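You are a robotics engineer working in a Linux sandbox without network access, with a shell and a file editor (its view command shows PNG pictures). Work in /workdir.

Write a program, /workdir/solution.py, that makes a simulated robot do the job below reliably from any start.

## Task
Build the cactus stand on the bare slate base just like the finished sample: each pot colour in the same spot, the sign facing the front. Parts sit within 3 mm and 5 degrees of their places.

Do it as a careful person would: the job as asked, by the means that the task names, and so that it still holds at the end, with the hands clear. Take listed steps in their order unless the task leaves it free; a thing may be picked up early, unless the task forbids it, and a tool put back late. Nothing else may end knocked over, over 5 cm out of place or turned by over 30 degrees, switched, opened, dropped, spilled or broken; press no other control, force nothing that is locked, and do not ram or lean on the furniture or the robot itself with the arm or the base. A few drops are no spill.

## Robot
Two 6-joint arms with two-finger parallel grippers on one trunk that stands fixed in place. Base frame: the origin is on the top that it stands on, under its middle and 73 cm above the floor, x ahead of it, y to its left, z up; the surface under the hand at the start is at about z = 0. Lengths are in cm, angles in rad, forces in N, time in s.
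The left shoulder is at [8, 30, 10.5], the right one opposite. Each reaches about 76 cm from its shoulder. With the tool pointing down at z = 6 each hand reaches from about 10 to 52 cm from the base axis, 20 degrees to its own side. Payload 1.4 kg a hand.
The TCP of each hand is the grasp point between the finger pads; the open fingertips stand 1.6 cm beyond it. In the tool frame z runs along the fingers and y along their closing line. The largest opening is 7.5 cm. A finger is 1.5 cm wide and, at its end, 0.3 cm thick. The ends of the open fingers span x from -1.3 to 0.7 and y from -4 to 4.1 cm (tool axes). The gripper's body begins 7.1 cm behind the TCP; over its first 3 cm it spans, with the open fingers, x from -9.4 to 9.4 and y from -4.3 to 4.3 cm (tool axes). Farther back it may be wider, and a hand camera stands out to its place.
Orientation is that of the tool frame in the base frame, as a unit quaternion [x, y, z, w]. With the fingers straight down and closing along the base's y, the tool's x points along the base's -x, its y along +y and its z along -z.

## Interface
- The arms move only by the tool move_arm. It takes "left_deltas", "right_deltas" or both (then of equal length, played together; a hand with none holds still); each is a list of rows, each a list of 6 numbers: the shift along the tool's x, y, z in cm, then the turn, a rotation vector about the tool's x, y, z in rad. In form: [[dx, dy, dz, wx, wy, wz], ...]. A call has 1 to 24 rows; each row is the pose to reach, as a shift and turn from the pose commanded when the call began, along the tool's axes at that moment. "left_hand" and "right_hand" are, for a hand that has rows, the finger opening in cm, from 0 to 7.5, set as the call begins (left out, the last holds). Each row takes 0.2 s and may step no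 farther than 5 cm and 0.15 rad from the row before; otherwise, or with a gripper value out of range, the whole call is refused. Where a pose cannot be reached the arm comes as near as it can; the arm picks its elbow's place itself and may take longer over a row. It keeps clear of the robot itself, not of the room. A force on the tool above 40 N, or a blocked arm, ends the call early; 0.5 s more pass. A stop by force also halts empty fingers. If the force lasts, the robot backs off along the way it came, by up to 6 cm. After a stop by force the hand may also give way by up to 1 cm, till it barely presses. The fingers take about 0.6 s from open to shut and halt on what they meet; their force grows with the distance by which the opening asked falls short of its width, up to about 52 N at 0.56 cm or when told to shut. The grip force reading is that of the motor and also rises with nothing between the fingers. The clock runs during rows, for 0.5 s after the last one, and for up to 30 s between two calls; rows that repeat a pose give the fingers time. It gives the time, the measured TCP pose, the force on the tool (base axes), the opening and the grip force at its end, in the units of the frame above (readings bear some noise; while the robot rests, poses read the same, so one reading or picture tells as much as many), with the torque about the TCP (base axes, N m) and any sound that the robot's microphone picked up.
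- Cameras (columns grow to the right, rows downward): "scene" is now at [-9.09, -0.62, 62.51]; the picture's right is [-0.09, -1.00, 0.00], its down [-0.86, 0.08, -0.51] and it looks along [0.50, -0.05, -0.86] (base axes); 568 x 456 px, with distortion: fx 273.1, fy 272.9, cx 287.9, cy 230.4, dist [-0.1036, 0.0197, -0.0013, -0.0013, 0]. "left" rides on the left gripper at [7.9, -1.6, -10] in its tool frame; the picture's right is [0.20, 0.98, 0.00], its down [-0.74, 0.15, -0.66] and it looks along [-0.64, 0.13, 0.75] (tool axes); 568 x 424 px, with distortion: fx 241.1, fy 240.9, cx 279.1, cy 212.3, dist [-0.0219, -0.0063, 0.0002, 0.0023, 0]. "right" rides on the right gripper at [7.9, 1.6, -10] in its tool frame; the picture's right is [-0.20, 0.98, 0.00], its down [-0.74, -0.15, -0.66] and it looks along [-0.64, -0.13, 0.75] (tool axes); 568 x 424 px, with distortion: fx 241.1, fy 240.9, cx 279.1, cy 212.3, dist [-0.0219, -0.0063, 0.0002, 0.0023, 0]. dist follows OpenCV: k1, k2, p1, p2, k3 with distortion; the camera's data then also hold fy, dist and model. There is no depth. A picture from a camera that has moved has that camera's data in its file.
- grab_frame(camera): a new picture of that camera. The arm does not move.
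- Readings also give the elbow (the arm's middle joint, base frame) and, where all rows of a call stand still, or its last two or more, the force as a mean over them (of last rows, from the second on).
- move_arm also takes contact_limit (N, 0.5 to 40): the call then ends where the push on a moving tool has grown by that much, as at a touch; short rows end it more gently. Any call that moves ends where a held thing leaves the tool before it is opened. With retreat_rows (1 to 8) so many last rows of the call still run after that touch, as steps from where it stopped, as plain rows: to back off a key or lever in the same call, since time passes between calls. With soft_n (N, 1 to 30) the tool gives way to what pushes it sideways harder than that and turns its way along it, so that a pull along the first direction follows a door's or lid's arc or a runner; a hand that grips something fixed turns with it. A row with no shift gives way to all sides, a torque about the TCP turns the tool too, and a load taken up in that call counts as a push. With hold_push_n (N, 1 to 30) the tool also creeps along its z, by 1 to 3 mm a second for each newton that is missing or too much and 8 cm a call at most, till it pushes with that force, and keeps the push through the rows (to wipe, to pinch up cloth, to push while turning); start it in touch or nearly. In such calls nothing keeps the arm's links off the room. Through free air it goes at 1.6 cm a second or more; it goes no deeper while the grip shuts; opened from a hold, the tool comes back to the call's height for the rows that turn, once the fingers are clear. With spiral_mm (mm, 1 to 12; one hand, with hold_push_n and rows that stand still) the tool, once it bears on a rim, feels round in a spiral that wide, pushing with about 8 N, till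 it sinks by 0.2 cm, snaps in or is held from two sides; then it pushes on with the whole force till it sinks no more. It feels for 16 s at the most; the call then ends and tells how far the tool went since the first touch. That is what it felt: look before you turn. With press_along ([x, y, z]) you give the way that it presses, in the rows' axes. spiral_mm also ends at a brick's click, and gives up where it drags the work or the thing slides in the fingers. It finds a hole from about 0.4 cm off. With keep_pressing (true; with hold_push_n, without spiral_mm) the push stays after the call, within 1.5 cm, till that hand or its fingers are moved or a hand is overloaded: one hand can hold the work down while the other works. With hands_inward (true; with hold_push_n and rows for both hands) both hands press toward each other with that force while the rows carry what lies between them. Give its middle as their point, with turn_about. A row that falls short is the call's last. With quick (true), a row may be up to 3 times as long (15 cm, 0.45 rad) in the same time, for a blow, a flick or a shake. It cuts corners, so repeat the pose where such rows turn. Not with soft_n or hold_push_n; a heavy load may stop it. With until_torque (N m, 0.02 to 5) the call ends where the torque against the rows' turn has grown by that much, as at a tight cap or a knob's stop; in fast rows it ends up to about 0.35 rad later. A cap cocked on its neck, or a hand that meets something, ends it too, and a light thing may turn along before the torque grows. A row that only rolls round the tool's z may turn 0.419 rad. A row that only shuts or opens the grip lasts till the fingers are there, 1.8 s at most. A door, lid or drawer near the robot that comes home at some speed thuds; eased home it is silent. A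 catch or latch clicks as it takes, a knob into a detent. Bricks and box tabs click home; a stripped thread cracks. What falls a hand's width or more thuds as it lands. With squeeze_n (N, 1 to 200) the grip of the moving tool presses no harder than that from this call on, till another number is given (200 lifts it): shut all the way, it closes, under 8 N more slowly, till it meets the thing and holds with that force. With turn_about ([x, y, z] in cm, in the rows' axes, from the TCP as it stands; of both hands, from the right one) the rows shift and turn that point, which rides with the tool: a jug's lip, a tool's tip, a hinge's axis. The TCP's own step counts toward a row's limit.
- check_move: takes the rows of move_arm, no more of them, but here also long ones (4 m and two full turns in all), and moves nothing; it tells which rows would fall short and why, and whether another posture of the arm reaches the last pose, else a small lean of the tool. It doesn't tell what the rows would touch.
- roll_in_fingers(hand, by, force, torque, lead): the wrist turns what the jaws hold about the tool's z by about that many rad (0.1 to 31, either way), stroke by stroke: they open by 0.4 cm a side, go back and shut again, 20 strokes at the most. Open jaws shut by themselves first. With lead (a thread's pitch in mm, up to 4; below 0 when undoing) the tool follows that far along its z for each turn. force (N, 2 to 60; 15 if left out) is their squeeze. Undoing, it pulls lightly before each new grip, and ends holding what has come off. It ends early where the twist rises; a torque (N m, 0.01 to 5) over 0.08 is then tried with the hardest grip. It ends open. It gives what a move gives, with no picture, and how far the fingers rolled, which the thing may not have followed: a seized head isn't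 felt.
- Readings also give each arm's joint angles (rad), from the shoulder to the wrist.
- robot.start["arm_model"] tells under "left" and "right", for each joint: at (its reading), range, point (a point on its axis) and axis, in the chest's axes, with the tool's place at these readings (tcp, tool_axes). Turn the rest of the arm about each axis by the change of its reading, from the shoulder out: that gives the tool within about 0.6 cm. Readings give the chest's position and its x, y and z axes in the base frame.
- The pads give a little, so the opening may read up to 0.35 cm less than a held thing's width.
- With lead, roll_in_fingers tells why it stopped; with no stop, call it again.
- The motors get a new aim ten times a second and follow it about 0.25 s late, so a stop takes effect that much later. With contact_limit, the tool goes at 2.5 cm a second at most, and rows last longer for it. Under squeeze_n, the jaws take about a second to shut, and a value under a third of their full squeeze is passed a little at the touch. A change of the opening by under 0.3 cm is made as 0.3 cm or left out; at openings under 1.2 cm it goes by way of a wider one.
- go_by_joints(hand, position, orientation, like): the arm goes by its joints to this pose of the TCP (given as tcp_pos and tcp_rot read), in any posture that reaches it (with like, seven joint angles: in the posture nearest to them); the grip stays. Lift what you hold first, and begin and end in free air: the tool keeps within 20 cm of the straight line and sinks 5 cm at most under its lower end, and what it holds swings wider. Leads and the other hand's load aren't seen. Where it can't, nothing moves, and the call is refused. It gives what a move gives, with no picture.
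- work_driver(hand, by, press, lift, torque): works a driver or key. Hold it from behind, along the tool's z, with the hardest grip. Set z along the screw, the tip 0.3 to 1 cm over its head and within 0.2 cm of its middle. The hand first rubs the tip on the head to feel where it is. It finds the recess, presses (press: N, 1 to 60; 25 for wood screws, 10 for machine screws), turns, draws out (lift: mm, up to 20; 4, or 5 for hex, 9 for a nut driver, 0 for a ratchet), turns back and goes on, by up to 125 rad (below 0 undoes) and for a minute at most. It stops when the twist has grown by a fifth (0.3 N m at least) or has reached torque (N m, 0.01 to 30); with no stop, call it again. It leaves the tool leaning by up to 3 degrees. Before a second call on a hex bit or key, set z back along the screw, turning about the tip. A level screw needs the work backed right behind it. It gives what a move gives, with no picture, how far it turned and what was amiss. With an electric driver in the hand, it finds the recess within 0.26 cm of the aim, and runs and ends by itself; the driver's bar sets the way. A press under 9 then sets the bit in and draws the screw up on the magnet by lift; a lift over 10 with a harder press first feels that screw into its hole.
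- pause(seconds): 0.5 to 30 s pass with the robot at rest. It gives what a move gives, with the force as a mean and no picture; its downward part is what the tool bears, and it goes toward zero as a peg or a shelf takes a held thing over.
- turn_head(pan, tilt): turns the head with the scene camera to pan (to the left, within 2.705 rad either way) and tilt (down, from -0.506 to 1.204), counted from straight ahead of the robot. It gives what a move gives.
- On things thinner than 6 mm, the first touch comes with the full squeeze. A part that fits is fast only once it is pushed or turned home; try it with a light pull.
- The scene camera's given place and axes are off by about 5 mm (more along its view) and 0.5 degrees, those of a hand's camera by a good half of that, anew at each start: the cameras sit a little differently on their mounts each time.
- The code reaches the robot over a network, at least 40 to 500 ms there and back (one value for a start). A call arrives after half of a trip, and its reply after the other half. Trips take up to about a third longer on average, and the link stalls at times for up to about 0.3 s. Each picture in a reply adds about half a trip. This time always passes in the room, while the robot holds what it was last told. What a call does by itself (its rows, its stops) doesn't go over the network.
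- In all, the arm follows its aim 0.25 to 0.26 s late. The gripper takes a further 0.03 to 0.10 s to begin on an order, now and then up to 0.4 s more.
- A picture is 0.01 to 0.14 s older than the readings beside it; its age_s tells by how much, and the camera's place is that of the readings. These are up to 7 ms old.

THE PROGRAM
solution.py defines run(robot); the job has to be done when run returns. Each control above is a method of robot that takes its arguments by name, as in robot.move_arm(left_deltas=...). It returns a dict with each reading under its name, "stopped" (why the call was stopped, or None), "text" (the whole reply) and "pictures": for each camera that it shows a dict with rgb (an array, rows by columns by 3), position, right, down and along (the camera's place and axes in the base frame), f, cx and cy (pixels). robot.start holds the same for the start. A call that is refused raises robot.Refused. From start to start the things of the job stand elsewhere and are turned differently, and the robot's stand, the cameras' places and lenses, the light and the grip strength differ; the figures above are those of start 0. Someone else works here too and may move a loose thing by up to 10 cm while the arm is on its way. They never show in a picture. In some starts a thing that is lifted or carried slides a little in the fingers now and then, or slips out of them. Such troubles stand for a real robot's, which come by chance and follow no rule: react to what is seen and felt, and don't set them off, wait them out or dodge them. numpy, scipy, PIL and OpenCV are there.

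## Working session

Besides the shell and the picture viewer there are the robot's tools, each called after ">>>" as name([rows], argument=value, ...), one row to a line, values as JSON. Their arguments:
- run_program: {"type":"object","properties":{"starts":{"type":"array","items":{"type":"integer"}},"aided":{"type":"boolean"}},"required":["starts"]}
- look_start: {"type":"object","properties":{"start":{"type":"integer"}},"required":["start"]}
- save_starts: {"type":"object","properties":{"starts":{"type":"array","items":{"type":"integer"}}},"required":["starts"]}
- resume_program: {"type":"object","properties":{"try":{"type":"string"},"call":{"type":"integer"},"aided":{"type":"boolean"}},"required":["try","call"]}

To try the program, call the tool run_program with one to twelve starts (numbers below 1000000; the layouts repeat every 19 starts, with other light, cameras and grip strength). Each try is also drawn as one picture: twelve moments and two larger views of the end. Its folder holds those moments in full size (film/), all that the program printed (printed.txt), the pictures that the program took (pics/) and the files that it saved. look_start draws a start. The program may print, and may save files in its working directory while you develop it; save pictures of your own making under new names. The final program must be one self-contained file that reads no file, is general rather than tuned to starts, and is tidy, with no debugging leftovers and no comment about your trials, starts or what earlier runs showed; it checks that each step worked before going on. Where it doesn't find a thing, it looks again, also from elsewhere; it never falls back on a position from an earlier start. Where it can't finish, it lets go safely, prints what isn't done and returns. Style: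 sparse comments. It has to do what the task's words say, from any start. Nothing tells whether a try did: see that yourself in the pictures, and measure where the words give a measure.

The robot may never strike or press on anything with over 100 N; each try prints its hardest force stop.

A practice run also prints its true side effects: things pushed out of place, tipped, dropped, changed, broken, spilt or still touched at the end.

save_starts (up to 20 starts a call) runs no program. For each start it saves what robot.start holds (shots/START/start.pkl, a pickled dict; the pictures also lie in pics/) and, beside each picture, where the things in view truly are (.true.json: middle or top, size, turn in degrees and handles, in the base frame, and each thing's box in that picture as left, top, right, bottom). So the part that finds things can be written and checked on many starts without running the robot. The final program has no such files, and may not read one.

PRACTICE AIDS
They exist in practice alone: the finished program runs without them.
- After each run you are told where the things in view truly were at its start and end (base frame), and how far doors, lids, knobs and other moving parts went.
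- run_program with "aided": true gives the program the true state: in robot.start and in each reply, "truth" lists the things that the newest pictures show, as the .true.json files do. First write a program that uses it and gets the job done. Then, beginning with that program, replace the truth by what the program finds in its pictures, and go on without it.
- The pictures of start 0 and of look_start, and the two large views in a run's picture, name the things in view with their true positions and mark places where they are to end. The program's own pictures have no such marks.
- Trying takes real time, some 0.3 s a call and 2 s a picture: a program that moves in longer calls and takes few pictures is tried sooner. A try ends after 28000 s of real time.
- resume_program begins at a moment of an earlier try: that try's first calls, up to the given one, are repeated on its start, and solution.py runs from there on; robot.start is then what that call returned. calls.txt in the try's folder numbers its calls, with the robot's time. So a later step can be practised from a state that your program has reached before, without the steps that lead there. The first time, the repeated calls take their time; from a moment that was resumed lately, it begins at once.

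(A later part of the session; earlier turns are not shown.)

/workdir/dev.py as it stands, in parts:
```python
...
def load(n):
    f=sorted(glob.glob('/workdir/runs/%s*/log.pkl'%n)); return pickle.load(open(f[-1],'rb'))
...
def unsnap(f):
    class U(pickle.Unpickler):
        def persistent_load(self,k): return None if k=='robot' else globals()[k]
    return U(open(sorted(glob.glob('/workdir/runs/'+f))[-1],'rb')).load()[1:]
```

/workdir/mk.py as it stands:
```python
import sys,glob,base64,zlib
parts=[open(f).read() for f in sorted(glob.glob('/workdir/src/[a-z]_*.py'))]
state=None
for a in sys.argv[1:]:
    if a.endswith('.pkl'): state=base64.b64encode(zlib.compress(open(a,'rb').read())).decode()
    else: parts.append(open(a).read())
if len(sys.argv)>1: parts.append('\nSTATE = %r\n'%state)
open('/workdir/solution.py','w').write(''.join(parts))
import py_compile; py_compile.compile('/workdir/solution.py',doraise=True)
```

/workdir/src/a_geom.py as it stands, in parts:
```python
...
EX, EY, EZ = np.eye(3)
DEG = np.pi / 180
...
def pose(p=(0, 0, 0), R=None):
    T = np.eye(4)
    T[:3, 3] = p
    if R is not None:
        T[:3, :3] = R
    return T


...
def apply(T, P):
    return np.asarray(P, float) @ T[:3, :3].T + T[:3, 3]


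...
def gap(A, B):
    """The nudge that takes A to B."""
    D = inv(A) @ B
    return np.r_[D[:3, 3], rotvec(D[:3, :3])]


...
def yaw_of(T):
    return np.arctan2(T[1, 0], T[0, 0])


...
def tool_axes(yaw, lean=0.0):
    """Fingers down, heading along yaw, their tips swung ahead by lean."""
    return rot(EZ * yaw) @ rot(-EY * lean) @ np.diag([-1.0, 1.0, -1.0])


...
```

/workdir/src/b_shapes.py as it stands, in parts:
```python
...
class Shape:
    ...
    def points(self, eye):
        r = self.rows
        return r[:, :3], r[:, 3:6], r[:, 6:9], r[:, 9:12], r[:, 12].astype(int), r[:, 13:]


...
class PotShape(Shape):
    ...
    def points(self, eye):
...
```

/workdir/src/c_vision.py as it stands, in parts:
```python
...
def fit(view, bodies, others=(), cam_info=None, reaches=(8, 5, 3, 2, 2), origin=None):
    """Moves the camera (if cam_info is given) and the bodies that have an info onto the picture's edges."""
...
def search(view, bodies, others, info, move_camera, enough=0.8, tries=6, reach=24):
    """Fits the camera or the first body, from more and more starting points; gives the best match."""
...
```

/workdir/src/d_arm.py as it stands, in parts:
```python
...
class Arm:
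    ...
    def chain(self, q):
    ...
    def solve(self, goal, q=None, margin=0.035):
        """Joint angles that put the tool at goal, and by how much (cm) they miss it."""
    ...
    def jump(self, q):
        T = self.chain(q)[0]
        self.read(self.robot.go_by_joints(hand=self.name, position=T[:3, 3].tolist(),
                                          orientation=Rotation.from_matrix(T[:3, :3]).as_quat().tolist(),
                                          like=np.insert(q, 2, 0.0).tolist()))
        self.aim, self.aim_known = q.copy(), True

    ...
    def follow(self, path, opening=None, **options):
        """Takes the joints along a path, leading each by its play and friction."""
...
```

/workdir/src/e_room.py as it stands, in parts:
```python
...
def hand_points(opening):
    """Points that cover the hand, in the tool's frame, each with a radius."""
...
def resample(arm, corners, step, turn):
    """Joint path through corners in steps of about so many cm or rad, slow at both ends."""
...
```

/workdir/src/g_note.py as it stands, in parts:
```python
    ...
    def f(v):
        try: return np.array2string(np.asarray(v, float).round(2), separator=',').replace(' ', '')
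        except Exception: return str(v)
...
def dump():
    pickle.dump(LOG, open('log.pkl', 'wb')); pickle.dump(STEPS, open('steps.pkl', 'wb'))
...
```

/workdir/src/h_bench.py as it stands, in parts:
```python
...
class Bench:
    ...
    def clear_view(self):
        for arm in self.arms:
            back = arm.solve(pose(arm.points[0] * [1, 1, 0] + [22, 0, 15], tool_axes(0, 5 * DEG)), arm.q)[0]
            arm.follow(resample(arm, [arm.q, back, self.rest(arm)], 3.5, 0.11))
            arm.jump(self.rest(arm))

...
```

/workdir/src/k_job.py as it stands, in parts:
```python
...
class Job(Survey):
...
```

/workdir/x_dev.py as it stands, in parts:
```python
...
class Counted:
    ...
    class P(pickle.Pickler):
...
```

```bash
cd /workdir && cat > t1.py <<'E'
from dev import *
L=load('025_start19')
for i in list(range(144,160)):
    r=L[i]
    if r['arm']: print(i,r['tag'][:22].ljust(22),r['arm'][0],'motor',r['motor'].round(3),'aim-m',(r['aim']-r['motor']).round(3),'tool',r['tool'][:3,3].round(1),'F',r['force'])
    else: print(i,r['tag'])
job,_=unsnap('025_start19/snap_201*')
for A in job.arms: print(A.points, A.axes, A.zero, A.home)
for b in job.things.values(): print(b.name,b.T[:3,3].round(1),round(yaw_of(b.T)/DEG))
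E
python t1.py
```

```text
144 snapshot 201 board_0
145 plan ('board', 0) boar r motor [ 0.751 -0.396  2.213  0.923  1.858  0.668] aim-m [ 0.013 -0.009 -0.02   0.023  0.017  0.016] tool [ 25.  -16.7  10.7] F [ 1.4 -2.  -2.9]
146 part board 3           r motor [ 1.374 -0.799  2.445  0.782  1.342 -0.253] aim-m [-0.002 -0.027  0.144 -0.133 -0.008  0.007] tool [  8.8 -10.7  11.5] F [-0.5  1.1  3.9]
147 part board 3           r motor [ 1.388 -0.721  2.58   0.561  1.365 -0.242] aim-m [ 0.     0.02   0.135 -0.137 -0.005  0.013] tool [ 9.2 -8.8  7.6] F [0.4 2.8 3.1]
148 settle                 r motor [ 1.401 -0.6    2.596  0.546  1.367 -0.241] aim-m [ 0.003  0.043  0.095 -0.131  0.004  0.008] tool [ 8.8 -9.4  4.8] F [-0.9 -1.6 -3.3]
149 part board 3           r motor [ 1.401 -0.6    2.596  0.546  1.367 -0.241] aim-m [ 0.003  0.043  0.095 -0.131  0.004  0.008] tool [ 8.8 -9.4  4.8] F [-0.9 -1.6 -3.3]
150 settle                 r motor [ 1.407 -0.595  2.597  0.546  1.367 -0.256] aim-m [ 0.005  0.035  0.114 -0.145  0.     0.006] tool [ 8.8 -9.4  4.7] F [ 0.9  2.3 -0.8]
151 grip                   r motor [ 1.403 -0.611  2.492  0.667  1.365 -0.265] aim-m [ 0.004  0.016  0.105 -0.121  0.001  0.009] tool [ 8.9 -9.4  7.4] F [-0.6  0.3 -1.2]
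152 TROUBLE the board 3 wasn't gripped
153 snapshot 223 trouble
154 survey
155 plan ('board', 0) boar r motor [-0.722 -0.307  1.614  1.52   1.561 -0.007] aim-m [-0.139 -0.015  0.112 -0.052  0.029  0.021] tool [ 20.9 -42.2  23.4] F [ 0.5  1.1 -3. ]
156 TROUBLE the right arm stopped: it fell short
157 snapshot 228 trouble
158 survey
159 plan ('board', 0) boar r motor [-0.85  -0.372  1.764  1.448  1.584 -0.003] aim-m [-0.011 -0.006  0.011 -0.016  0.007  0.003] tool [ 18.4 -43.2  20.8] F [ 2.1 -0.4  2.9]
[[ 6.   30.01  6.39]
 [ 8.   29.99 10.48]
 [19.28 29.88 34.35]
 [44.47 29.63 35.74]
 [48.33 29.59 28.3 ]
 [44.34 29.59 24.81]] [[ 0.     0.    -1.   ]
 [ 0.01   1.     0.   ]
 [ 0.01   1.     0.   ]
 [ 0.01   1.     0.   ]
 [ 1.    -0.01  -0.012]
 [ 0.012  0.01   1.   ]] [0.01  0.442 1.314 1.398 1.56  0.013] [[-1.    -0.003 -0.012 39.78 ]
 [-0.003  1.    -0.01  29.44 ]
 [ 0.012 -0.01  -1.    11.77 ]
 [ 0.     0.     0.     1.   ]]
[[  6.   -29.99   6.39]
 [  8.   -29.97  10.48]
 [ 19.53 -29.86  34.23]
 [ 44.68 -29.63  36.08]
 [ 48.5  -29.6   28.61]
 [ 44.48 -29.6   25.15]] [[ 0.     0.     1.   ]
 [-0.009  1.     0.   ]
 [-0.009  1.     0.   ]
 [-0.009  1.     0.   ]
 [-1.    -0.009  0.018]
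 [-0.018  0.01  -1.   ]] [0.009 0.452 1.286 1.422 1.561 0.014] [[ -1.      0.005  -0.018  39.84 ]
 [  0.005   1.      0.01  -29.45 ]
 [  0.018   0.01   -1.     12.14 ]
 [  0.      0.      0.      1.   ]]
rack [44.  7.  0.] -1
holder [41.8 -7.5  0. ] -1
sign [41.8 -7.5  0.3] -1
base [ 26.  -10.5   0.1] 3
sample [ 55.  -28.1  -0.2] -26
board 3 [ 8.2 -7.2  0. ] 9
board 4 [26.5  5.2  0. ] 30
board 5 [35.   7.5  0. ] 3
pot 6 [ 19.4 -23.7  -0. ] 0
pot 7 [ 37.  -19.   -0.1] 0
pot 8 [ 35.7 -27.6   0. ] 0
pot 9 [ 27.9 -26.2  -0. ] 0
pot 10 [ 14.9 -17.7   0. ] 0
pot 11 [ 30.1 -31.1  -0.1] 0
panel 1 [26.4 -4.7  1.8] 3
panel 2 [ 26.9 -16.3   1.7] 2
```

```bash
cd /workdir && cat > e11.py <<'E'


def run(robot):
    B = Job(Counted(robot)); B.clear_view()
    A = B.right
    rng = np.random.default_rng(0)
    q0 = A.solve(pose((30, -18, 22), tool_axes(0.4, 30 * DEG)))[0]
    A.follow(resample(A, [A.q, q0], 3.5, 0.11)); A.jump(q0)
    A.errors = np.zeros(24)
    origin = A.chain(q0)[0]
    out = []
    t0 = time.time()
    while len(out) < 1300 and time.time() - t0 < 800:
        pole = len(out) % 3 == 2
        if pole:
            a = rng.uniform(-1.5, 1.2); d = np.array([np.cos(a), np.sin(a), 0])
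            p = d * rng.uniform(3, 8) + EZ * rng.uniform(0.5, 20)
        else:
            a = rng.uniform(-0.9, 1.6); d = np.array([np.cos(a), np.sin(a), 0])
            p = A.points[0] * [1, 1, 0] + d * rng.uniform(9, 17) + EZ * rng.uniform(0.5, 18)
        away = p + 6 * d - A.points[0]
        R = tool_axes(np.arctan2(away[1], away[0]) + rng.uniform(-1, 1) * rng.choice([0.5, 1.9]), rng.uniform(-10, 50) * DEG)
        qs, ok = [], True
        for s in np.linspace(14, 0, 19):
            q, off = A.solve(pose(p + s * d, R), qs[-1] if qs else None, margin=0.05)
            if off > 0.1: break
            qs.append(q)
        if len(qs) < 10: continue
        qs = list(np.linspace(q0, qs[0], 6)[1:-1]) + qs
        try:
            r = robot.check_move(right_deltas=[gap(origin, A.chain(q)[0]).tolist() for q in qs])
        except robot.Refused as e:
            print('refused', e); continue
        out.append((pole, np.array(qs), r['text']))
    pickle.dump(out, open('probe.pkl', 'wb'))
    print(len(out), r.keys())
    for o in out[:6]: print(o[2][:700])
    q = np.array([0.22, -0.6, 2.55, 0.75, 1.54, 0])
    path = list(np.linspace(q0, q, 16)[1:])
    r = robot.move_arm(right_deltas=[gap(origin, A.chain(q)[0]).tolist() for q in path])
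    print(r['text']); print(r.keys())
    dump()
E
python mk.py x_dev.py e11.py
```

```text
(no output)
```

>>> run_program(starts=[0])

```text
start 0: the program ran to its end; ended at 205 s after 1307 calls; force stops 0; side effects: none; picture: runs/026_start0/film.png
truly, at the start (base frame, cm): bare slate base middle [25.5, -10.6, 0.8], turned -88.0 degrees; stepped side panel middle [44.8, 9.5, 7.2], turned -90.0 degrees; stepped side panel middle [44.8, 4.5, 7.2], turned -90.0 degrees; plant shelf board middle [8.3, -7.2, 0.4], turned 98.0 degrees; plant shelf board middle [26.4, 5.5, 0.4], turned -59.0 degrees; plant shelf board middle [34.9, 7.5, 0.4], turned -84.0 degrees; red-potted cactus middle [19.4, -23.7, 1.5], turned -116.0 degrees; pink-potted cactus middle [15.0, -17.7, 2.3], turned -87.0 degrees; yellow-potted cactus middle [28.0, -26.0, 1.7], turned -133.0 degrees; blue-potted cactus middle [30.2, -30.9, 1.5], turned -61.0 degrees; black-potted cactus middle [37.3, -18.5, 2.3], turned -165.0 degrees; white-potted cactus middle [35.6, -27.3, 2.0], turned -75.0 degrees; little shop sign middle [41.5, -7.5, 1.7], turned -90.0 degrees; white eaves frame middle [42.3, 25.5, 0.4], turned -90.0 degrees; gold finial middle [41.6, 35.5, 1.3], turned 90.0 degrees; glazed roof middle [27.3, 26.0, 3.2], turned -90.0 degrees
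truly, at the end (base frame, cm): bare slate base middle [25.5, -10.6, 0.8], turned -88.0 degrees; stepped side panel middle [44.8, 9.5, 7.2], turned -90.0 degrees; stepped side panel middle [44.8, 4.5, 7.2], turned -90.0 degrees; plant shelf board middle [8.3, -7.2, 0.4], turned 98.0 degrees; plant shelf board middle [26.4, 5.5, 0.4], turned -59.0 degrees; plant shelf board middle [34.9, 7.5, 0.4], turned -84.0 degrees; red-potted cactus middle [19.4, -23.7, 1.5], turned -116.0 degrees; pink-potted cactus middle [15.0, -17.7, 2.3], turned -87.0 degrees; yellow-potted cactus middle [21.8, -31.3, 1.7], turned -137.0 degrees; blue-potted cactus middle [30.2, -30.9, 1.5], turned -61.0 degrees; black-potted cactus middle [37.3, -18.5, 2.3], turned -165.0 degrees; white-potted cactus middle [35.6, -27.3, 2.0], turned -75.0 degrees; little shop sign middle [41.5, -7.5, 1.7], turned -90.0 degrees; green cactus kit middle [24.3, -43.0, 0.9], turned -88.0 degrees; orange crate kit middle [32.3, -43.0, 0.9], turned -88.0 degrees; brick plinth middle [29.5, 42.0, 1.0], turned -90.0 degrees
truly, parts that move: brown mailer left inner wall turns from 90 (shut) to 0 (open) degrees: 0 at the start, 0 to 0 on the way, 0 at the end
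1: the arm would meet the robot's body; short by 1.0 cm and 0.0 rad; no clear posture reaches the last pose from here)
right hand would fall short: row 21, 22, 23 (row 21: the arm would meet the robot's body; short by 0.7 cm and 0.0 rad; no clear posture reaches the last pose from here; it does with the tool turned by [0.14, 0.175, 0.122] rad about the base axes)
right hand would fall short: row 21, 22, 23 (row 21: the arm would meet the robot's body; short by 0.7 cm and 0.0 rad; no clear posture reaches the last pose from here)
right hand would fall short: row 15, 16, 17, 18, 19, 20, 21, 22, 23 (row 15: the arm would meet the robot's body; short by 0.6 cm and 0.0 rad; no clear posture reaches the last pose from here; it does with the tool turned by [-0.279, -0.209, -0.401] rad about the base axes)
every row is in reach
right hand would fall short: row 18, 19, 20, 21, 22, 23 (row 18: the arm would meet the robot's body; short by 0.8 cm and 0.0 rad; no clear posture reaches the last pose from here)
t: 205.2
left_tcp_pos: [18.31, 44.19, 21.14]
left_tcp_rot: [-0.408, 0.901, 0.062, 0.134]
left_contact_force: [-0.6, -0.4, 0.0]
left_wrist_torque: [0.04, 0.02, -0.04]
left_gripper_width: 7.5
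left_gripper_force: 0.1
left_joint angles: [-0.853, -0.353, 0.0, 1.749, 1.449, 1.574, -0.002]
left_elbow: [1.28, 24.6, 35.3]
right_tcp_pos: [25.0, -24.65, 7.69]
right_tcp_rot: [-0.12, 0.969, 0.035, 0.214]
right_contact_force: [1.9, 2.3, 3.0]
right_wrist_torque: [-0.06, 0.07, -0.05]
right_gripper_width: 7.5
right_gripper_force: 0.1
right_joint angles: [0.26, -0.541, 0.0, 2.424, 0.822, 1.559, 0.016]
right_elbow: [-5.2, -33.0, 33.1]
right hand out of reach, approached as far as the arm can: row 14 (row 14: the arm would meet the robot's body; short by 1.3 cm and 0.017 rad)
right joints allow a turn about the tool's z of: [2.269, 0.0]
chest position: [-0.01, 0.02, 10.49]
chest axes: [[1.0, 0.0, 0.0], [0.0, 1.0, 0.0], [0.0, 0.0, 1.0]]
head pan, tilt: [-0.089, 1.04]
dict_keys(['stopped', 'text', 't', 'left_tcp_pos', 'left_tcp_rot', 'left_contact_force', 'left_wrist_torque', 'left_gripper_width', 'left_gripper_force', 'left_joint angles', 'left_elbow', 'right_tcp_pos', 'right_tcp_rot', 'right_contact_force', 'right_wrist_torque', 'right_gripper_width', 'right_gripper_force', 'right_joint angles', 'right_elbow', 'right hand out of reach, approached as far as the arm can', "right joints allow a turn about the tool's z of", 'chest position', 'chest axes', 'head pan, tilt', 'pictures'])
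```

```bash
cd /workdir
cat > p3.py <<'E'
from dev import *
import re,collections
out=pickle.load(open('runs/026_start0/probe.pkl','rb'))
job,_=unsnap('025_start19/snap_201*'); A=job.right
D=[]; why=collections.Counter()
for pole,qs,t in out:
    m=re.search(r'\(row (\d+): ([^;]*); short by ([\d.]+) cm and ([\d.]+) rad',t)
    if not m: why['ok' if 'every' in t else t[:80]]+=1; D.append((pole,qs,None,None)); continue
    k=int(m.group(1))-1; why[m.group(2),k<5]+=1
    D.append((pole,qs,k,float(m.group(3)),m.group(2)))
print(why)
pickle.dump(D,open('tmp/probe.pkl','wb'))
for d in D[:60]:
    if d[2] is not None and d[2]>4:
        q=d[1][d[2]-1]; T=A.chain(q)[0]; cam=(T@A.mount)[:3,3]
        print(int(d[0]),d[2],d[3],q.round(2),T[:3,3].round(1),'cam',cam.round(1), 'dsh',np.linalg.norm(cam-A.chain(q)[2][1]).round(1), d[4][-12:])
E
python p3.py
```

```text
Counter({("the arm would meet the robot's body", False): 623, 'ok': 554, ("the arm would meet the robot's body", True): 111, ('the arm would meet the other arm', True): 10, ('the arm would meet the other arm', False): 2})
0 10 1.0 [ 0.98 -0.62  2.83  0.31  2.08  0.6 ] [ 22.4 -16.4   1.2] cam [  9.5 -17.6   2.8] dsh 13.4 robot's body
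0 20 0.7 [-1.32 -0.49  2.71  0.68  0.87 -1.21] [ 17.4 -44.2   1.1] cam [  4.7 -42.4   3.3] dsh 12.8 robot's body
1 20 0.7 [1.46 0.28 1.66 1.24 1.55 0.51] [ 6.8 -0.3  8.7] cam [ 1.2 -5.5 19.2] dsh 24.6 robot's body
0 14 0.6 [ 0.87 -0.91  2.57  0.64  1.73  0.14] [ 21.1 -15.1  11.3] cam [ 10.  -21.9  11.9] dsh 7.3 robot's body
1 17 0.8 [ 1.51 -0.18  2.4   0.12  1.65  0.08] [9.3 4.4 6.5] cam [ 5.5 -7.9  7.8] dsh 20.2 robot's body
0 19 0.8 [ 0.02 -0.39  2.38  0.99  1.51 -0.33] [ 22.7 -30.1   6.1] cam [ 13.1 -32.   14.7] dsh 6.9 robot's body
0 16 0.7 [ 0.02 -0.71  2.71  0.45  1.45 -0.14] [ 27.5 -28.3   4.5] cam [ 14.8 -29.3   7.1] dsh 7.6 robot's body
1 22 0.7 [ 1.7  -0.11  1.77  1.37  1.79  1.09] [ 2.8 -5.4 16. ] cam [-6.6 -9.8 23.9] dsh 25.8 robot's body
0 17 0.4 [-0.31 -0.87  2.43  1.07  1.72  0.26] [ 19.2 -35.6  10.6] cam [ 10.2 -27.5  15.4] dsh 6.2 robot's body
0 13 0.7 [ 0.9  -0.87  2.44  0.8   1.31 -0.27] [ 15.7 -12.4  13.3] cam [ 10.5 -24.3  14.6] dsh 6.7 robot's body
0 18 0.9 [ 1.2  -0.3   2.38  0.96  1.54 -0.26] [ 12.7 -14.7   4.6] cam [ 10.2 -23.5  13.8] dsh 6.7 robot's body
0 9 0.4 [-0.35 -0.44  2.45  0.73  1.53 -0.09] [ 25.7 -36.9   5.5] cam [ 15.1 -32.6  11.7] dsh 7.5 robot's body
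0 14 0.6 [ 1.14 -0.54  2.52  0.68  1.62  0.09] [ 14.8 -11.5   5.5] cam [  7.5 -20.9  10.8] dsh 7.3 robot's body
1 18 0.6 [ 1.54 -0.03  2.01  0.49  1.31 -0.32] [ 4.1  7.7 11.3] cam [ 7.4 -4.6 13.7] dsh 23.6 robot's body
0 16 0.5 [ 1.46 -0.4   2.37  1.34  2.05  1.93] [ 11.6 -16.6   6.9] cam [  1.4 -10.3  11.8] dsh 18.5 robot's body
1 6 0.8 [1.5  0.7  0.89 1.38 1.9  1.08] [11.  15.6 11.8] cam [ 0.  12.7 18.3] dsh 41.9 he other arm
0 20 1.1 [ 0.52 -0.53  2.44  1.27  1.49  1.22] [ 13.3 -19.5   7.3] cam [  8.8 -13.8  18.1] dsh 17.0 robot's body
1 5 0.6 [1.51 0.47 1.69 0.52 1.74 0.32] [10.  14.6  1.9] cam [3.8 4.3 7.1] dsh 32.6 robot's body
0 19 0.4 [ 0.71 -0.92  2.36  1.09  1.05 -0.61] [ 13.2 -15.7  14.7] cam [ 10.7 -28.4  16.3] dsh 6.6 robot's body
1 21 0.8 [ 1.42  0.22  1.74  1.13  1.01 -1.47] [5.7 4.  8.7] cam [17.3 -0.3 13. ] dsh 29.9 robot's body
1 18 0.5 [ 1.43 -0.    2.32  0.15  1.45 -0.15] [9.7 5.4 3.2] cam [ 8.9 -7.3  6. ] dsh 21.4 robot's body
0 5 0.3 [ 1.5   0.16  1.82  1.27  1.23 -1.89] [ 6.5 -0.2  7.9] cam [17.6  0.8 14.7] dsh 31.3 robot's body
1 22 0.4 [1.47 0.14 1.73 1.36 1.53 0.47] [ 5.8 -5.  11.6] cam [  0.7 -10.   22.5] dsh 22.4 robot's body
1 21 0.8 [ 1.61 -0.    1.77  1.21  1.62  0.26] [ 4.4 -3.1 13.6] cam [  0.8 -12.2  22.3] dsh 20.4 robot's body
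0 22 0.4 [ 1.09 -0.11  2.3   1.11  1.58 -0.04] [ 12.8 -17.5   4.4] cam [  8.7 -22.5  15.7] dsh 7.9 robot's body
1 17 0.7 [ 1.49 -0.21  2.55  0.06  1.78  0.23] [11.1  1.   3.2] cam [  4.8 -10.2   4.9] dsh 18.7 robot's body
0 11 0.8 [-0.34 -1.06  3.    0.36  1.45 -0.11] [ 24.3 -34.8   0.8] cam [ 11.9 -31.    1.5] dsh 9.8 robot's body
0 11 0.9 [ 0.99 -0.7   2.53  0.67  1.27 -0.38] [ 14.7 -10.4   8.7] cam [ 12.  -22.8  11.2] dsh 7.4 robot's body
1 17 0.5 [ 1.68 -0.19  2.3   0.31  1.97  0.41] [7.  4.  8.8] cam [ 0.  -6.9 10. ] dsh 21.9 robot's body
0 15 0.7 [-0.59 -0.38  2.37  1.06  1.53 -0.42] [ 18.  -39.4   6.1] cam [  9.4 -36.3  15.4] dsh 7.4 robot's body
1 21 0.9 [1.52 0.31 1.53 1.3  1.57 0.36] [ 6.2  1.3 10.8] cam [ 1.6 -5.5 20.9] dsh 25.2 robot's body
```

```bash
cd /workdir && cat > p4.py <<'E'
from dev import *
D=pickle.load(open('tmp/probe.pkl','rb'))
job,_=unsnap('025_start19/snap_201*'); A=job.right
B=[];OK=[]
for d in D:
    qs,k=d[1],d[2]
    if k is None: OK+=list(qs[-6::2]); continue
    if k<5 or 'other' in d[4]: continue
    st=np.linalg.norm(A.chain(qs[k])[0][:3,3]-A.chain(qs[k-1])[0][:3,3])
    B.append((qs[k-1]+qs[k])/2); OK+=list(qs[max(4,k-4):k])
def seg(P,a,b):
    t=np.clip((P-a)@(b-a)/((b-a)@(b-a)),0,1); return np.linalg.norm(P-a-t[:,None]*(b-a),axis=1)
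balls=hand_points(7.5)
def feats(q):
    T,ax,J=A.chain(q); P=apply(T,balls[:,:3]); r=balls[:,3]
    out=[];who=[]
    for d in (seg(P,J[1],J[2]),seg(P,J[0]*[1,1,0],J[0]+4*EZ),np.hypot(P[:,0]+.145*P[:,2],P[:,1]),np.linalg.norm(P-J[1],axis=1)):
        out.append((d-r).min()); who.append(balls[(d-r).argmin(),:3])
    return out,who
FB=[feats(q) for q in B]; F=np.array([f[0] for f in FB]); FO=np.array([feats(q)[0] for q in OK])
pickle.dump((B,OK),open('tmp/probe2.pkl','wb'))
print(len(B),len(OK))
for j,n in enumerate(['upper','column','pole','shoulder']):
    print(n,'ok pct',np.percentile(FO[:,j],[0,.3,1,3,10]).round(1))
    print('   B hist',np.histogram(F[:,j],np.arange(-1,12))[0])
th=np.array([3.5,4.0,5.5,5.2])
un=np.flatnonzero((F-th).min(1)>0)
print(len(un))
for i in un[:50]:
    T=A.chain(B[i])[0]; print(B[i].round(2),F[i].round(1),T[:3,3].round(1),(T@A.mount)[:3,3].round(1),FB[i][1][int((F[i]-th).argmin())].round(1))
E
python p4.py
```

```text
623 4123
upper ok pct [1.  1.5 1.9 2.6 4.3]
   B hist [  0   2  28  23  39 208  21  21  18  21  12  12]
column ok pct [1.8 2.6 3.2 4.1 6.1]
   B hist [  0   0   4  21  18  25  75 168  24  16  15  12]
pole ok pct [-1.8  0.9  1.6  2.3  3.8]
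   B hist [ 1 11 53 54 53 52 30  2  2  6  5 14]
shoulder ok pct [1.2 1.6 2.1 2.9 4.8]
   B hist [  0   1  24  19  28 183  51  32  21  15   8  11]
96
[ 0.98 -0.64  2.84  0.33  2.09  0.61] [ 8.3  7.5 18.   8.3] [ 22.1 -16.7   1.2] [  9.2 -17.8   2.8] [  8.   -1.6 -11. ]
[-1.33 -0.5   2.72  0.7   0.87 -1.23] [ 9.5 10.1 39.9  9.5] [ 17.2 -43.9   1.1] [  4.5 -42.1   3.3] [ 0.9  4.1 -8.3]
[ 1.46 -0.42  2.38  1.36  2.05  1.93] [6.3 8.3 8.6 6.3] [ 11.5 -16.9   6.9] [  1.2 -10.6  11.8] [-1.4 -6.2 -5. ]
[ 1.09 -0.13  2.32  1.12  1.58 -0.04] [ 4.4  7.8 14.1  6.3] [ 12.6 -17.8   4.4] [  8.5 -22.9  15.7] [  8.    1.6 -11. ]
[-0.59 -0.4   2.38  1.07  1.53 -0.42] [ 4.6  6.8 35.7  5.6] [ 17.7 -39.1   6.1] [  9.1 -36.1  15.4] [  8.    1.6 -11. ]
[ 1.17 -0.75  2.33  1.11  1.41 -0.31] [ 4.4  6.6 13.6  5.9] [ 10.8 -15.3  12.3] [  8.6 -27.   17.5] [  8.    1.6 -11. ]
[ 0.05 -0.45  2.34  1.04  1.54 -0.12] [ 4.5  6.9 30.7  5.6] [ 22.5 -29.2   8. ] [ 12.4 -29.4  16.1] [  8.    1.6 -11. ]
[ 1.37 -0.51  2.56  0.95  1.84  1.07] [ 6.7  8.5 12.2  6.7] [  9.6 -15.4   3.2] [ -1.  -16.9  10.5] [ 0.6 -6.2 -6.3]
[ 1.07 -0.66  2.74  0.25  1.26 -0.28] [ 8.1  9.2 11.6  8.1] [14.3 -6.7  5.3] [ 11.6 -19.5   5.9] [  8.    1.6 -11. ]
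[-0.11 -0.33  2.32  1.11  1.56 -0.19] [ 4.3  7.3 32.6  6.1] [ 20.7 -32.4   6.7] [ 12.2 -31.5  16.5] [  8.    1.6 -11. ]
[ 0.55 -0.52  2.59  1.01  1.75  1.21] [ 5.3  6.9 16.7  5.3] [ 16.9 -22.2   2.4] [ 10.  -14.9  10.8] [ 0.6 -6.2 -6.3]
[-0.57 -0.65  2.74  0.46  1.2  -0.49] [ 5.9  6.6 36.4  5.9] [ 25.2 -37.4   2.7] [ 12.5 -36.4   5.5] [  8.    1.6 -11. ]
[ 1.46 -0.47  2.72  0.3   1.82  0.36] [7.8 8.3 8.4 7.8] [11.3 -7.7  1.1] [  3.4 -17.6   4.5] [  8.   -1.6 -11. ]
[-0.39 -0.85  2.9   0.39  1.2  -0.4 ] [ 6.2  4.4 33.5  6.2] [ 25.  -33.2   1.3] [ 12.1 -33.5   2.9] [  8.    1.6 -11. ]
[ 1.09 -0.46  2.56  0.98  1.38 -1.28] [ 6.6  8.2 15.3  6.6] [ 13.7 -17.5   2.3] [ 19.7 -25.5  10.7] [ 0.6  6.2 -6.3]
[ 1.   -0.47  2.71  0.25  1.42 -0.2 ] [ 8.1  8.8 14.5  8.1] [17.4 -8.8  1.8] [ 12.1 -20.3   4.9] [  8.    1.6 -11. ]
[ 1.22 -0.47  2.34  1.15  1.53 -0.33] [ 4.2  7.1 12.5  6.2] [ 11.5 -17.    8.1] [  9.9 -26.2  17.1] [  8.    1.6 -11. ]
[ 0.89 -0.43  2.61  0.99  1.64 -1.18] [ 5.6  6.9 20.1  5.6] [ 17.7 -23.9   1.8] [ 19.8 -31.   12.5] [-0.1  6.2 -6.3]
[ 1.39  0.02  2.45 -0.06  1.5  -0.08] [19.  19.8  5.8 19. ] [11.6  4.8  0.8] [ 9.1 -7.8  2.8] [ 0.6  6.2 -6.3]
[-0.82 -0.52  2.6   0.99  1.78  1.27] [ 5.6  7.  34.4  5.6] [ 15.7 -39.4   2. ] [ 22.  -31.5  10.1] [ 0.6 -6.2 -6.3]
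[ 1.31 -0.39  2.66  0.22  1.41 -0.21] [ 9.6 10.6  6.7  9.6] [10.8 -4.6  2.2] [  9.4 -17.2   5.1] [-6.5  6.2 -5. ]
[-0.9  -0.6   2.8   0.29  1.51 -0.08] [ 6.5  6.3 36.   6.5] [ 19.8 -46.4   0.9] [ 12.2 -36.4   4.1] [  8.    1.6 -11. ]
[-0.72 -0.47  2.38  1.    1.48 -0.38] [ 4.7  6.6 35.8  5.3] [ 18.4 -41.    7.1] [  9.2 -36.3  15. ] [  8.    1.6 -11. ]
[ 1.32 -0.53  2.35  1.03  1.5  -0.25] [ 4.5  6.6 10.3  5.4] [ 10.  -13.7   8.7] [  8.5 -24.4  16. ] [  8.    1.6 -11. ]
[ 1.58 -0.38  2.39  1.17  1.65 -1.15] [7.2 9.1 9.6 7.2] [ 11.1 -15.7   6.4] [ 17.  -20.   17.2] [ 0.5  6.2 -5. ]
[-0.09 -1.05  2.31  1.1   1.3  -0.27] [ 4.5  6.2 28.9  6.1] [ 20.5 -27.9  16.9] [  7.7 -30.1  18. ] [  8.    1.6 -11. ]
[-0.62 -0.42  2.34  1.06  1.57  0.  ] [ 4.5  7.  33.2  5.7] [ 18.9 -39.2   7.4] [ 12.  -32.4  16.1] [  8.    1.6 -11. ]
[ 1.41 -0.27  2.46  0.95  1.56 -0.86] [ 8.6 10.5 10.6  8.6] [ 11.7 -15.1   2.6] [ 15.8 -22.3  12.7] [ 0.6  6.2 -6.3]
[ 1.18 -0.26  2.5   0.42  0.82 -0.92] [15.2 16.6  6.  15.2] [ 7.8 -2.7  4.7] [ 15.1 -13.4   5.2] [-0.5  4.   1.6]
[ 0.27 -0.61  2.32  1.17  1.53 -0.16] [ 3.7  7.  27.6  6.4] [ 19.5 -26.3  10.3] [  9.4 -29.2  18. ] [  8.    1.6 -11. ]
[-0.86 -0.52  2.69  1.01  0.75 -1.62] [ 6.8  7.1 33.7  6.8] [ 20.8 -33.    2.6] [ 10.3 -40.6   3.6] [-0.1  6.2 -6.3]
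[ 0.51 -0.73  2.81  0.37  1.79  0.26] [ 5.5  5.4 24.   5.5] [ 25.2 -22.3   2.2] [ 12.4 -22.8   4.6] [  8.   -1.6 -11. ]
[ 0.73 -0.43  2.61  0.97  1.71  1.59] [ 6.8  8.3 13.8  6.8] [ 15.5 -18.8   1. ] [ 10.6 -10.7  10. ] [-3.4 -6.2 -6.5]
[-0.39 -0.42  2.32  1.21  1.57 -0.04] [ 3.5  7.5 31.2  6.7] [ 17.7 -35.    8.2] [ 10.4 -30.7  18. ] [  8.    1.6 -11. ]
[-0.58 -0.51  2.64  1.02  1.76  1.64] [ 5.3  6.7 34.1  5.3] [ 17.6 -36.2   1.1] [ 24.7 -29.3   9.5] [-4.1 -6.2 -6.6]
[ 0.56 -0.66  2.83  0.37  1.91  0.44] [ 6.5  5.7 22.3  6.5] [ 24.6 -22.6   0.7] [ 11.9 -21.3   3.6] [  8.   -1.6 -11. ]
[-0.62 -0.58  2.34  1.05  1.53 -0.11] [ 4.4  6.7 33.   5.6] [ 19.5 -39.3   9.6] [ 10.7 -32.8  16.6] [  8.    1.6 -11. ]
[ 0.78 -0.68  2.33  1.11  1.56 -0.03] [ 4.3  6.8 21.   6.1] [ 16.7 -19.3  11.2] [  7.9 -26.3  17.6] [  8.    1.6 -11. ]
[ 1.07 -0.63  2.33  1.19  1.5  -0.28] [ 3.6  6.8 15.1  6.3] [ 12.4 -18.2  10.1] [  8.7 -28.   17.9] [  8.    1.6 -11. ]
[ 0.39 -0.64  2.35  1.1   1.45 -0.33] [ 4.1  6.5 26.2  5.6] [ 19.9 -23.7  10.1] [ 10.7 -30.   16.9] [  8.    1.6 -11. ]
[ 0.43 -0.96  2.34  1.05  1.43 -0.16] [ 4.4  6.  24.9  5.5] [ 19.7 -22.   15.1] [  8.5 -28.3  17.4] [  8.    1.6 -11. ]
[ 0.77 -0.79  2.81  0.27  1.61  0.04] [ 6.8  7.5 20.9  6.8] [ 23.1 -14.4   4.7] [ 12.3 -21.6   5.4] [  8.   -1.6 -11. ]
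[ 1.06 -0.43  2.63  0.42  1.71  0.23] [ 6.7  8.1 15.1  6.7] [ 18.2 -10.8   2. ] [  8.6 -18.3   6.6] [  8.   -1.6 -11. ]
[ 0.84 -0.68  2.84  0.21  1.76  0.19] [ 7.5  7.2 20.4  7.5] [ 23.  -14.7   2.3] [ 11.3 -20.3   3.7] [  8.   -1.6 -11. ]
[ 0.5  -0.6   2.68  1.    2.06  1.42] [ 5.4  5.9 19.6  5.4] [ 18.8 -27.5   1.6] [ 13.  -17.    6.7] [-0.1 -6.2 -6.3]
[-0.3  -0.35  2.33  1.1   1.56 -0.23] [ 4.3  7.2 33.8  5.9] [ 20.2 -35.1   6.7] [ 11.6 -33.   16.3] [  8.    1.6 -11. ]
[-0.85 -0.56  2.73  0.34  1.21 -0.45] [ 7.6  8.2 38.6  7.6] [ 23.6 -44.1   2.5] [ 11.9 -39.    4.9] [  8.    1.6 -11. ]
[ 1.12 -0.43  2.51  1.1   1.74  1.81] [6.4 8.4 8.4 6.4] [ 11.3 -15.5   3.3] [ 4.8 -8.3 11.9] [-5.4 -6.2 -6.6]
[ 0.84 -0.66  2.75  0.32  1.76  0.2 ] [ 6.5  7.5 20.3  6.5] [ 22.9 -14.4   3.8] [ 11.3 -20.    5.7] [  8.   -1.6 -11. ]
[ 1.44 -0.05  2.34  0.69  1.61  0.24] [ 8.7 10.7  5.5  8.7] [ 8.6 -7.6  0.8] [  3.6 -15.9   9.5] [-3.9  6.2 -5. ]
```

```bash
cd /workdir && cat > p5.py <<'E'
from dev import *
from scipy.optimize import minimize
B,OK=pickle.load(open('tmp/probe2.pkl','rb'))
job,_=unsnap('025_start19/snap_201*'); A=job.right
def geo(qs):
    c=[A.chain(q) for q in qs]; return np.array([x[0] for x in c]),np.array([x[1] for x in c]),np.array([x[2] for x in c])
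GB,GO=geo(B),geo(OK)
def seg(P,a,b):
    ab=(b-a)[:,None]; t=np.clip(((P-a[:,None])*ab).sum(2)/(ab*ab).sum(2),0,1); return np.linalg.norm(P-a[:,None]-t[...,None]*ab,axis=2)
names='camx camy camz camr  bx0 bx1 by bz br  fy fz fr  ru uoff rs ls rc hc rp  px py ph'.split()
x0=np.array([8,1.6,-11,2.5, -6,0,3,-8,3, 4,0,1.5, 4,0,4,2,4,6,5, 4,10,2])
def room(x,G,parts=False):
    T,ax,J=G; p=dict(zip(names,x))
    b=[(p['camx'],p['camy'],p['camz'],p['camr'])]+[(u,s*p['by'],p['bz'],p['br']) for u in np.linspace(p['bx0'],p['bx1'],4) for s in (1,0,-1)]+[(-0.5,s*p['fy'],p['fz'],p['fr']) for s in (1,-1)]+[(-4.4,0,z,3.3) for z in (-11,-14)]
    b=np.array(b); P=np.einsum('nij,kj->nki',T[:,:3,:3],b[:,:3])+T[:,None,:3,3]; r=b[:,3]
    foot=J[:,0]*[1,1,0]
    d=[seg(P,J[:,1],J[:,2])-p['ru'], seg(P,J[:,1]-p['ls']*ax[:,1],J[:,1]+p['ls']*ax[:,1])-p['rs'], seg(P,foot,foot+p['hc']*EZ)-p['rc'],
       np.hypot(P[...,0]+.145*P[...,2],P[...,1])-p['rp'], np.linalg.norm(np.maximum(np.abs(P-foot[:,None])-[p['px'],p['py'],p['ph']],0),axis=2)]
    d=np.array(d)-r
    return (d.min(2),d.min(0).argmin(1)) if parts else d.min((0,2))
def loss(x):
    a,o=room(x,GB),room(x,GO)
    return np.log1p((a/0.4)**2).sum()+3*np.maximum(a,0).sum()+np.log1p((np.minimum(o,0)/0.4)**2).sum()*.5+0.3*((x-x0)**2).sum()
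r=minimize(loss,x0,method='BFGS',options=dict(maxiter=120)); x=r.x
print(r.fun,dict(zip(names,x.round(1).tolist())))
a,o=room(x,GB),room(x,GO); print(np.percentile(a,[1,5,25,50,75,95,99,100]).round(1),np.percentile(o,[0,1,3,5,10]).round(1))
d,w=room(x,GB,True); print(np.bincount(d.argmin(0)),np.bincount(w))
E
time python p5.py
```

```text
1397.1202758713016 {'camx': 8.3, 'camy': 1.8, 'camz': -11.4, 'camr': 3.1, 'bx0': -8.7, 'bx1': 0.5, 'by': 5.4, 'bz': -6.6, 'br': 1.2, 'fy': 4.3, 'fz': -2.3, 'fr': 3.9, 'ru': 3.2, 'uoff': 0.0, 'rs': 3.2, 'ls': 0.3, 'rc': 5.0, 'hc': 2.7, 'rp': 2.3, 'px': 2.3, 'py': 8.8, 'ph': 5.4}
[-3.2 -1.9 -0.6 -0.2  0.2  1.1  2.1  8.8] [-3.7 -1.9 -1.1 -0.7 -0.2]
[103 177  21 252  70] [333  50  10   5   5   0   0   0   0   0  17   0   3 166  34]
real	2m31.323s
user	2m12.207s
sys	0m19.273s
```

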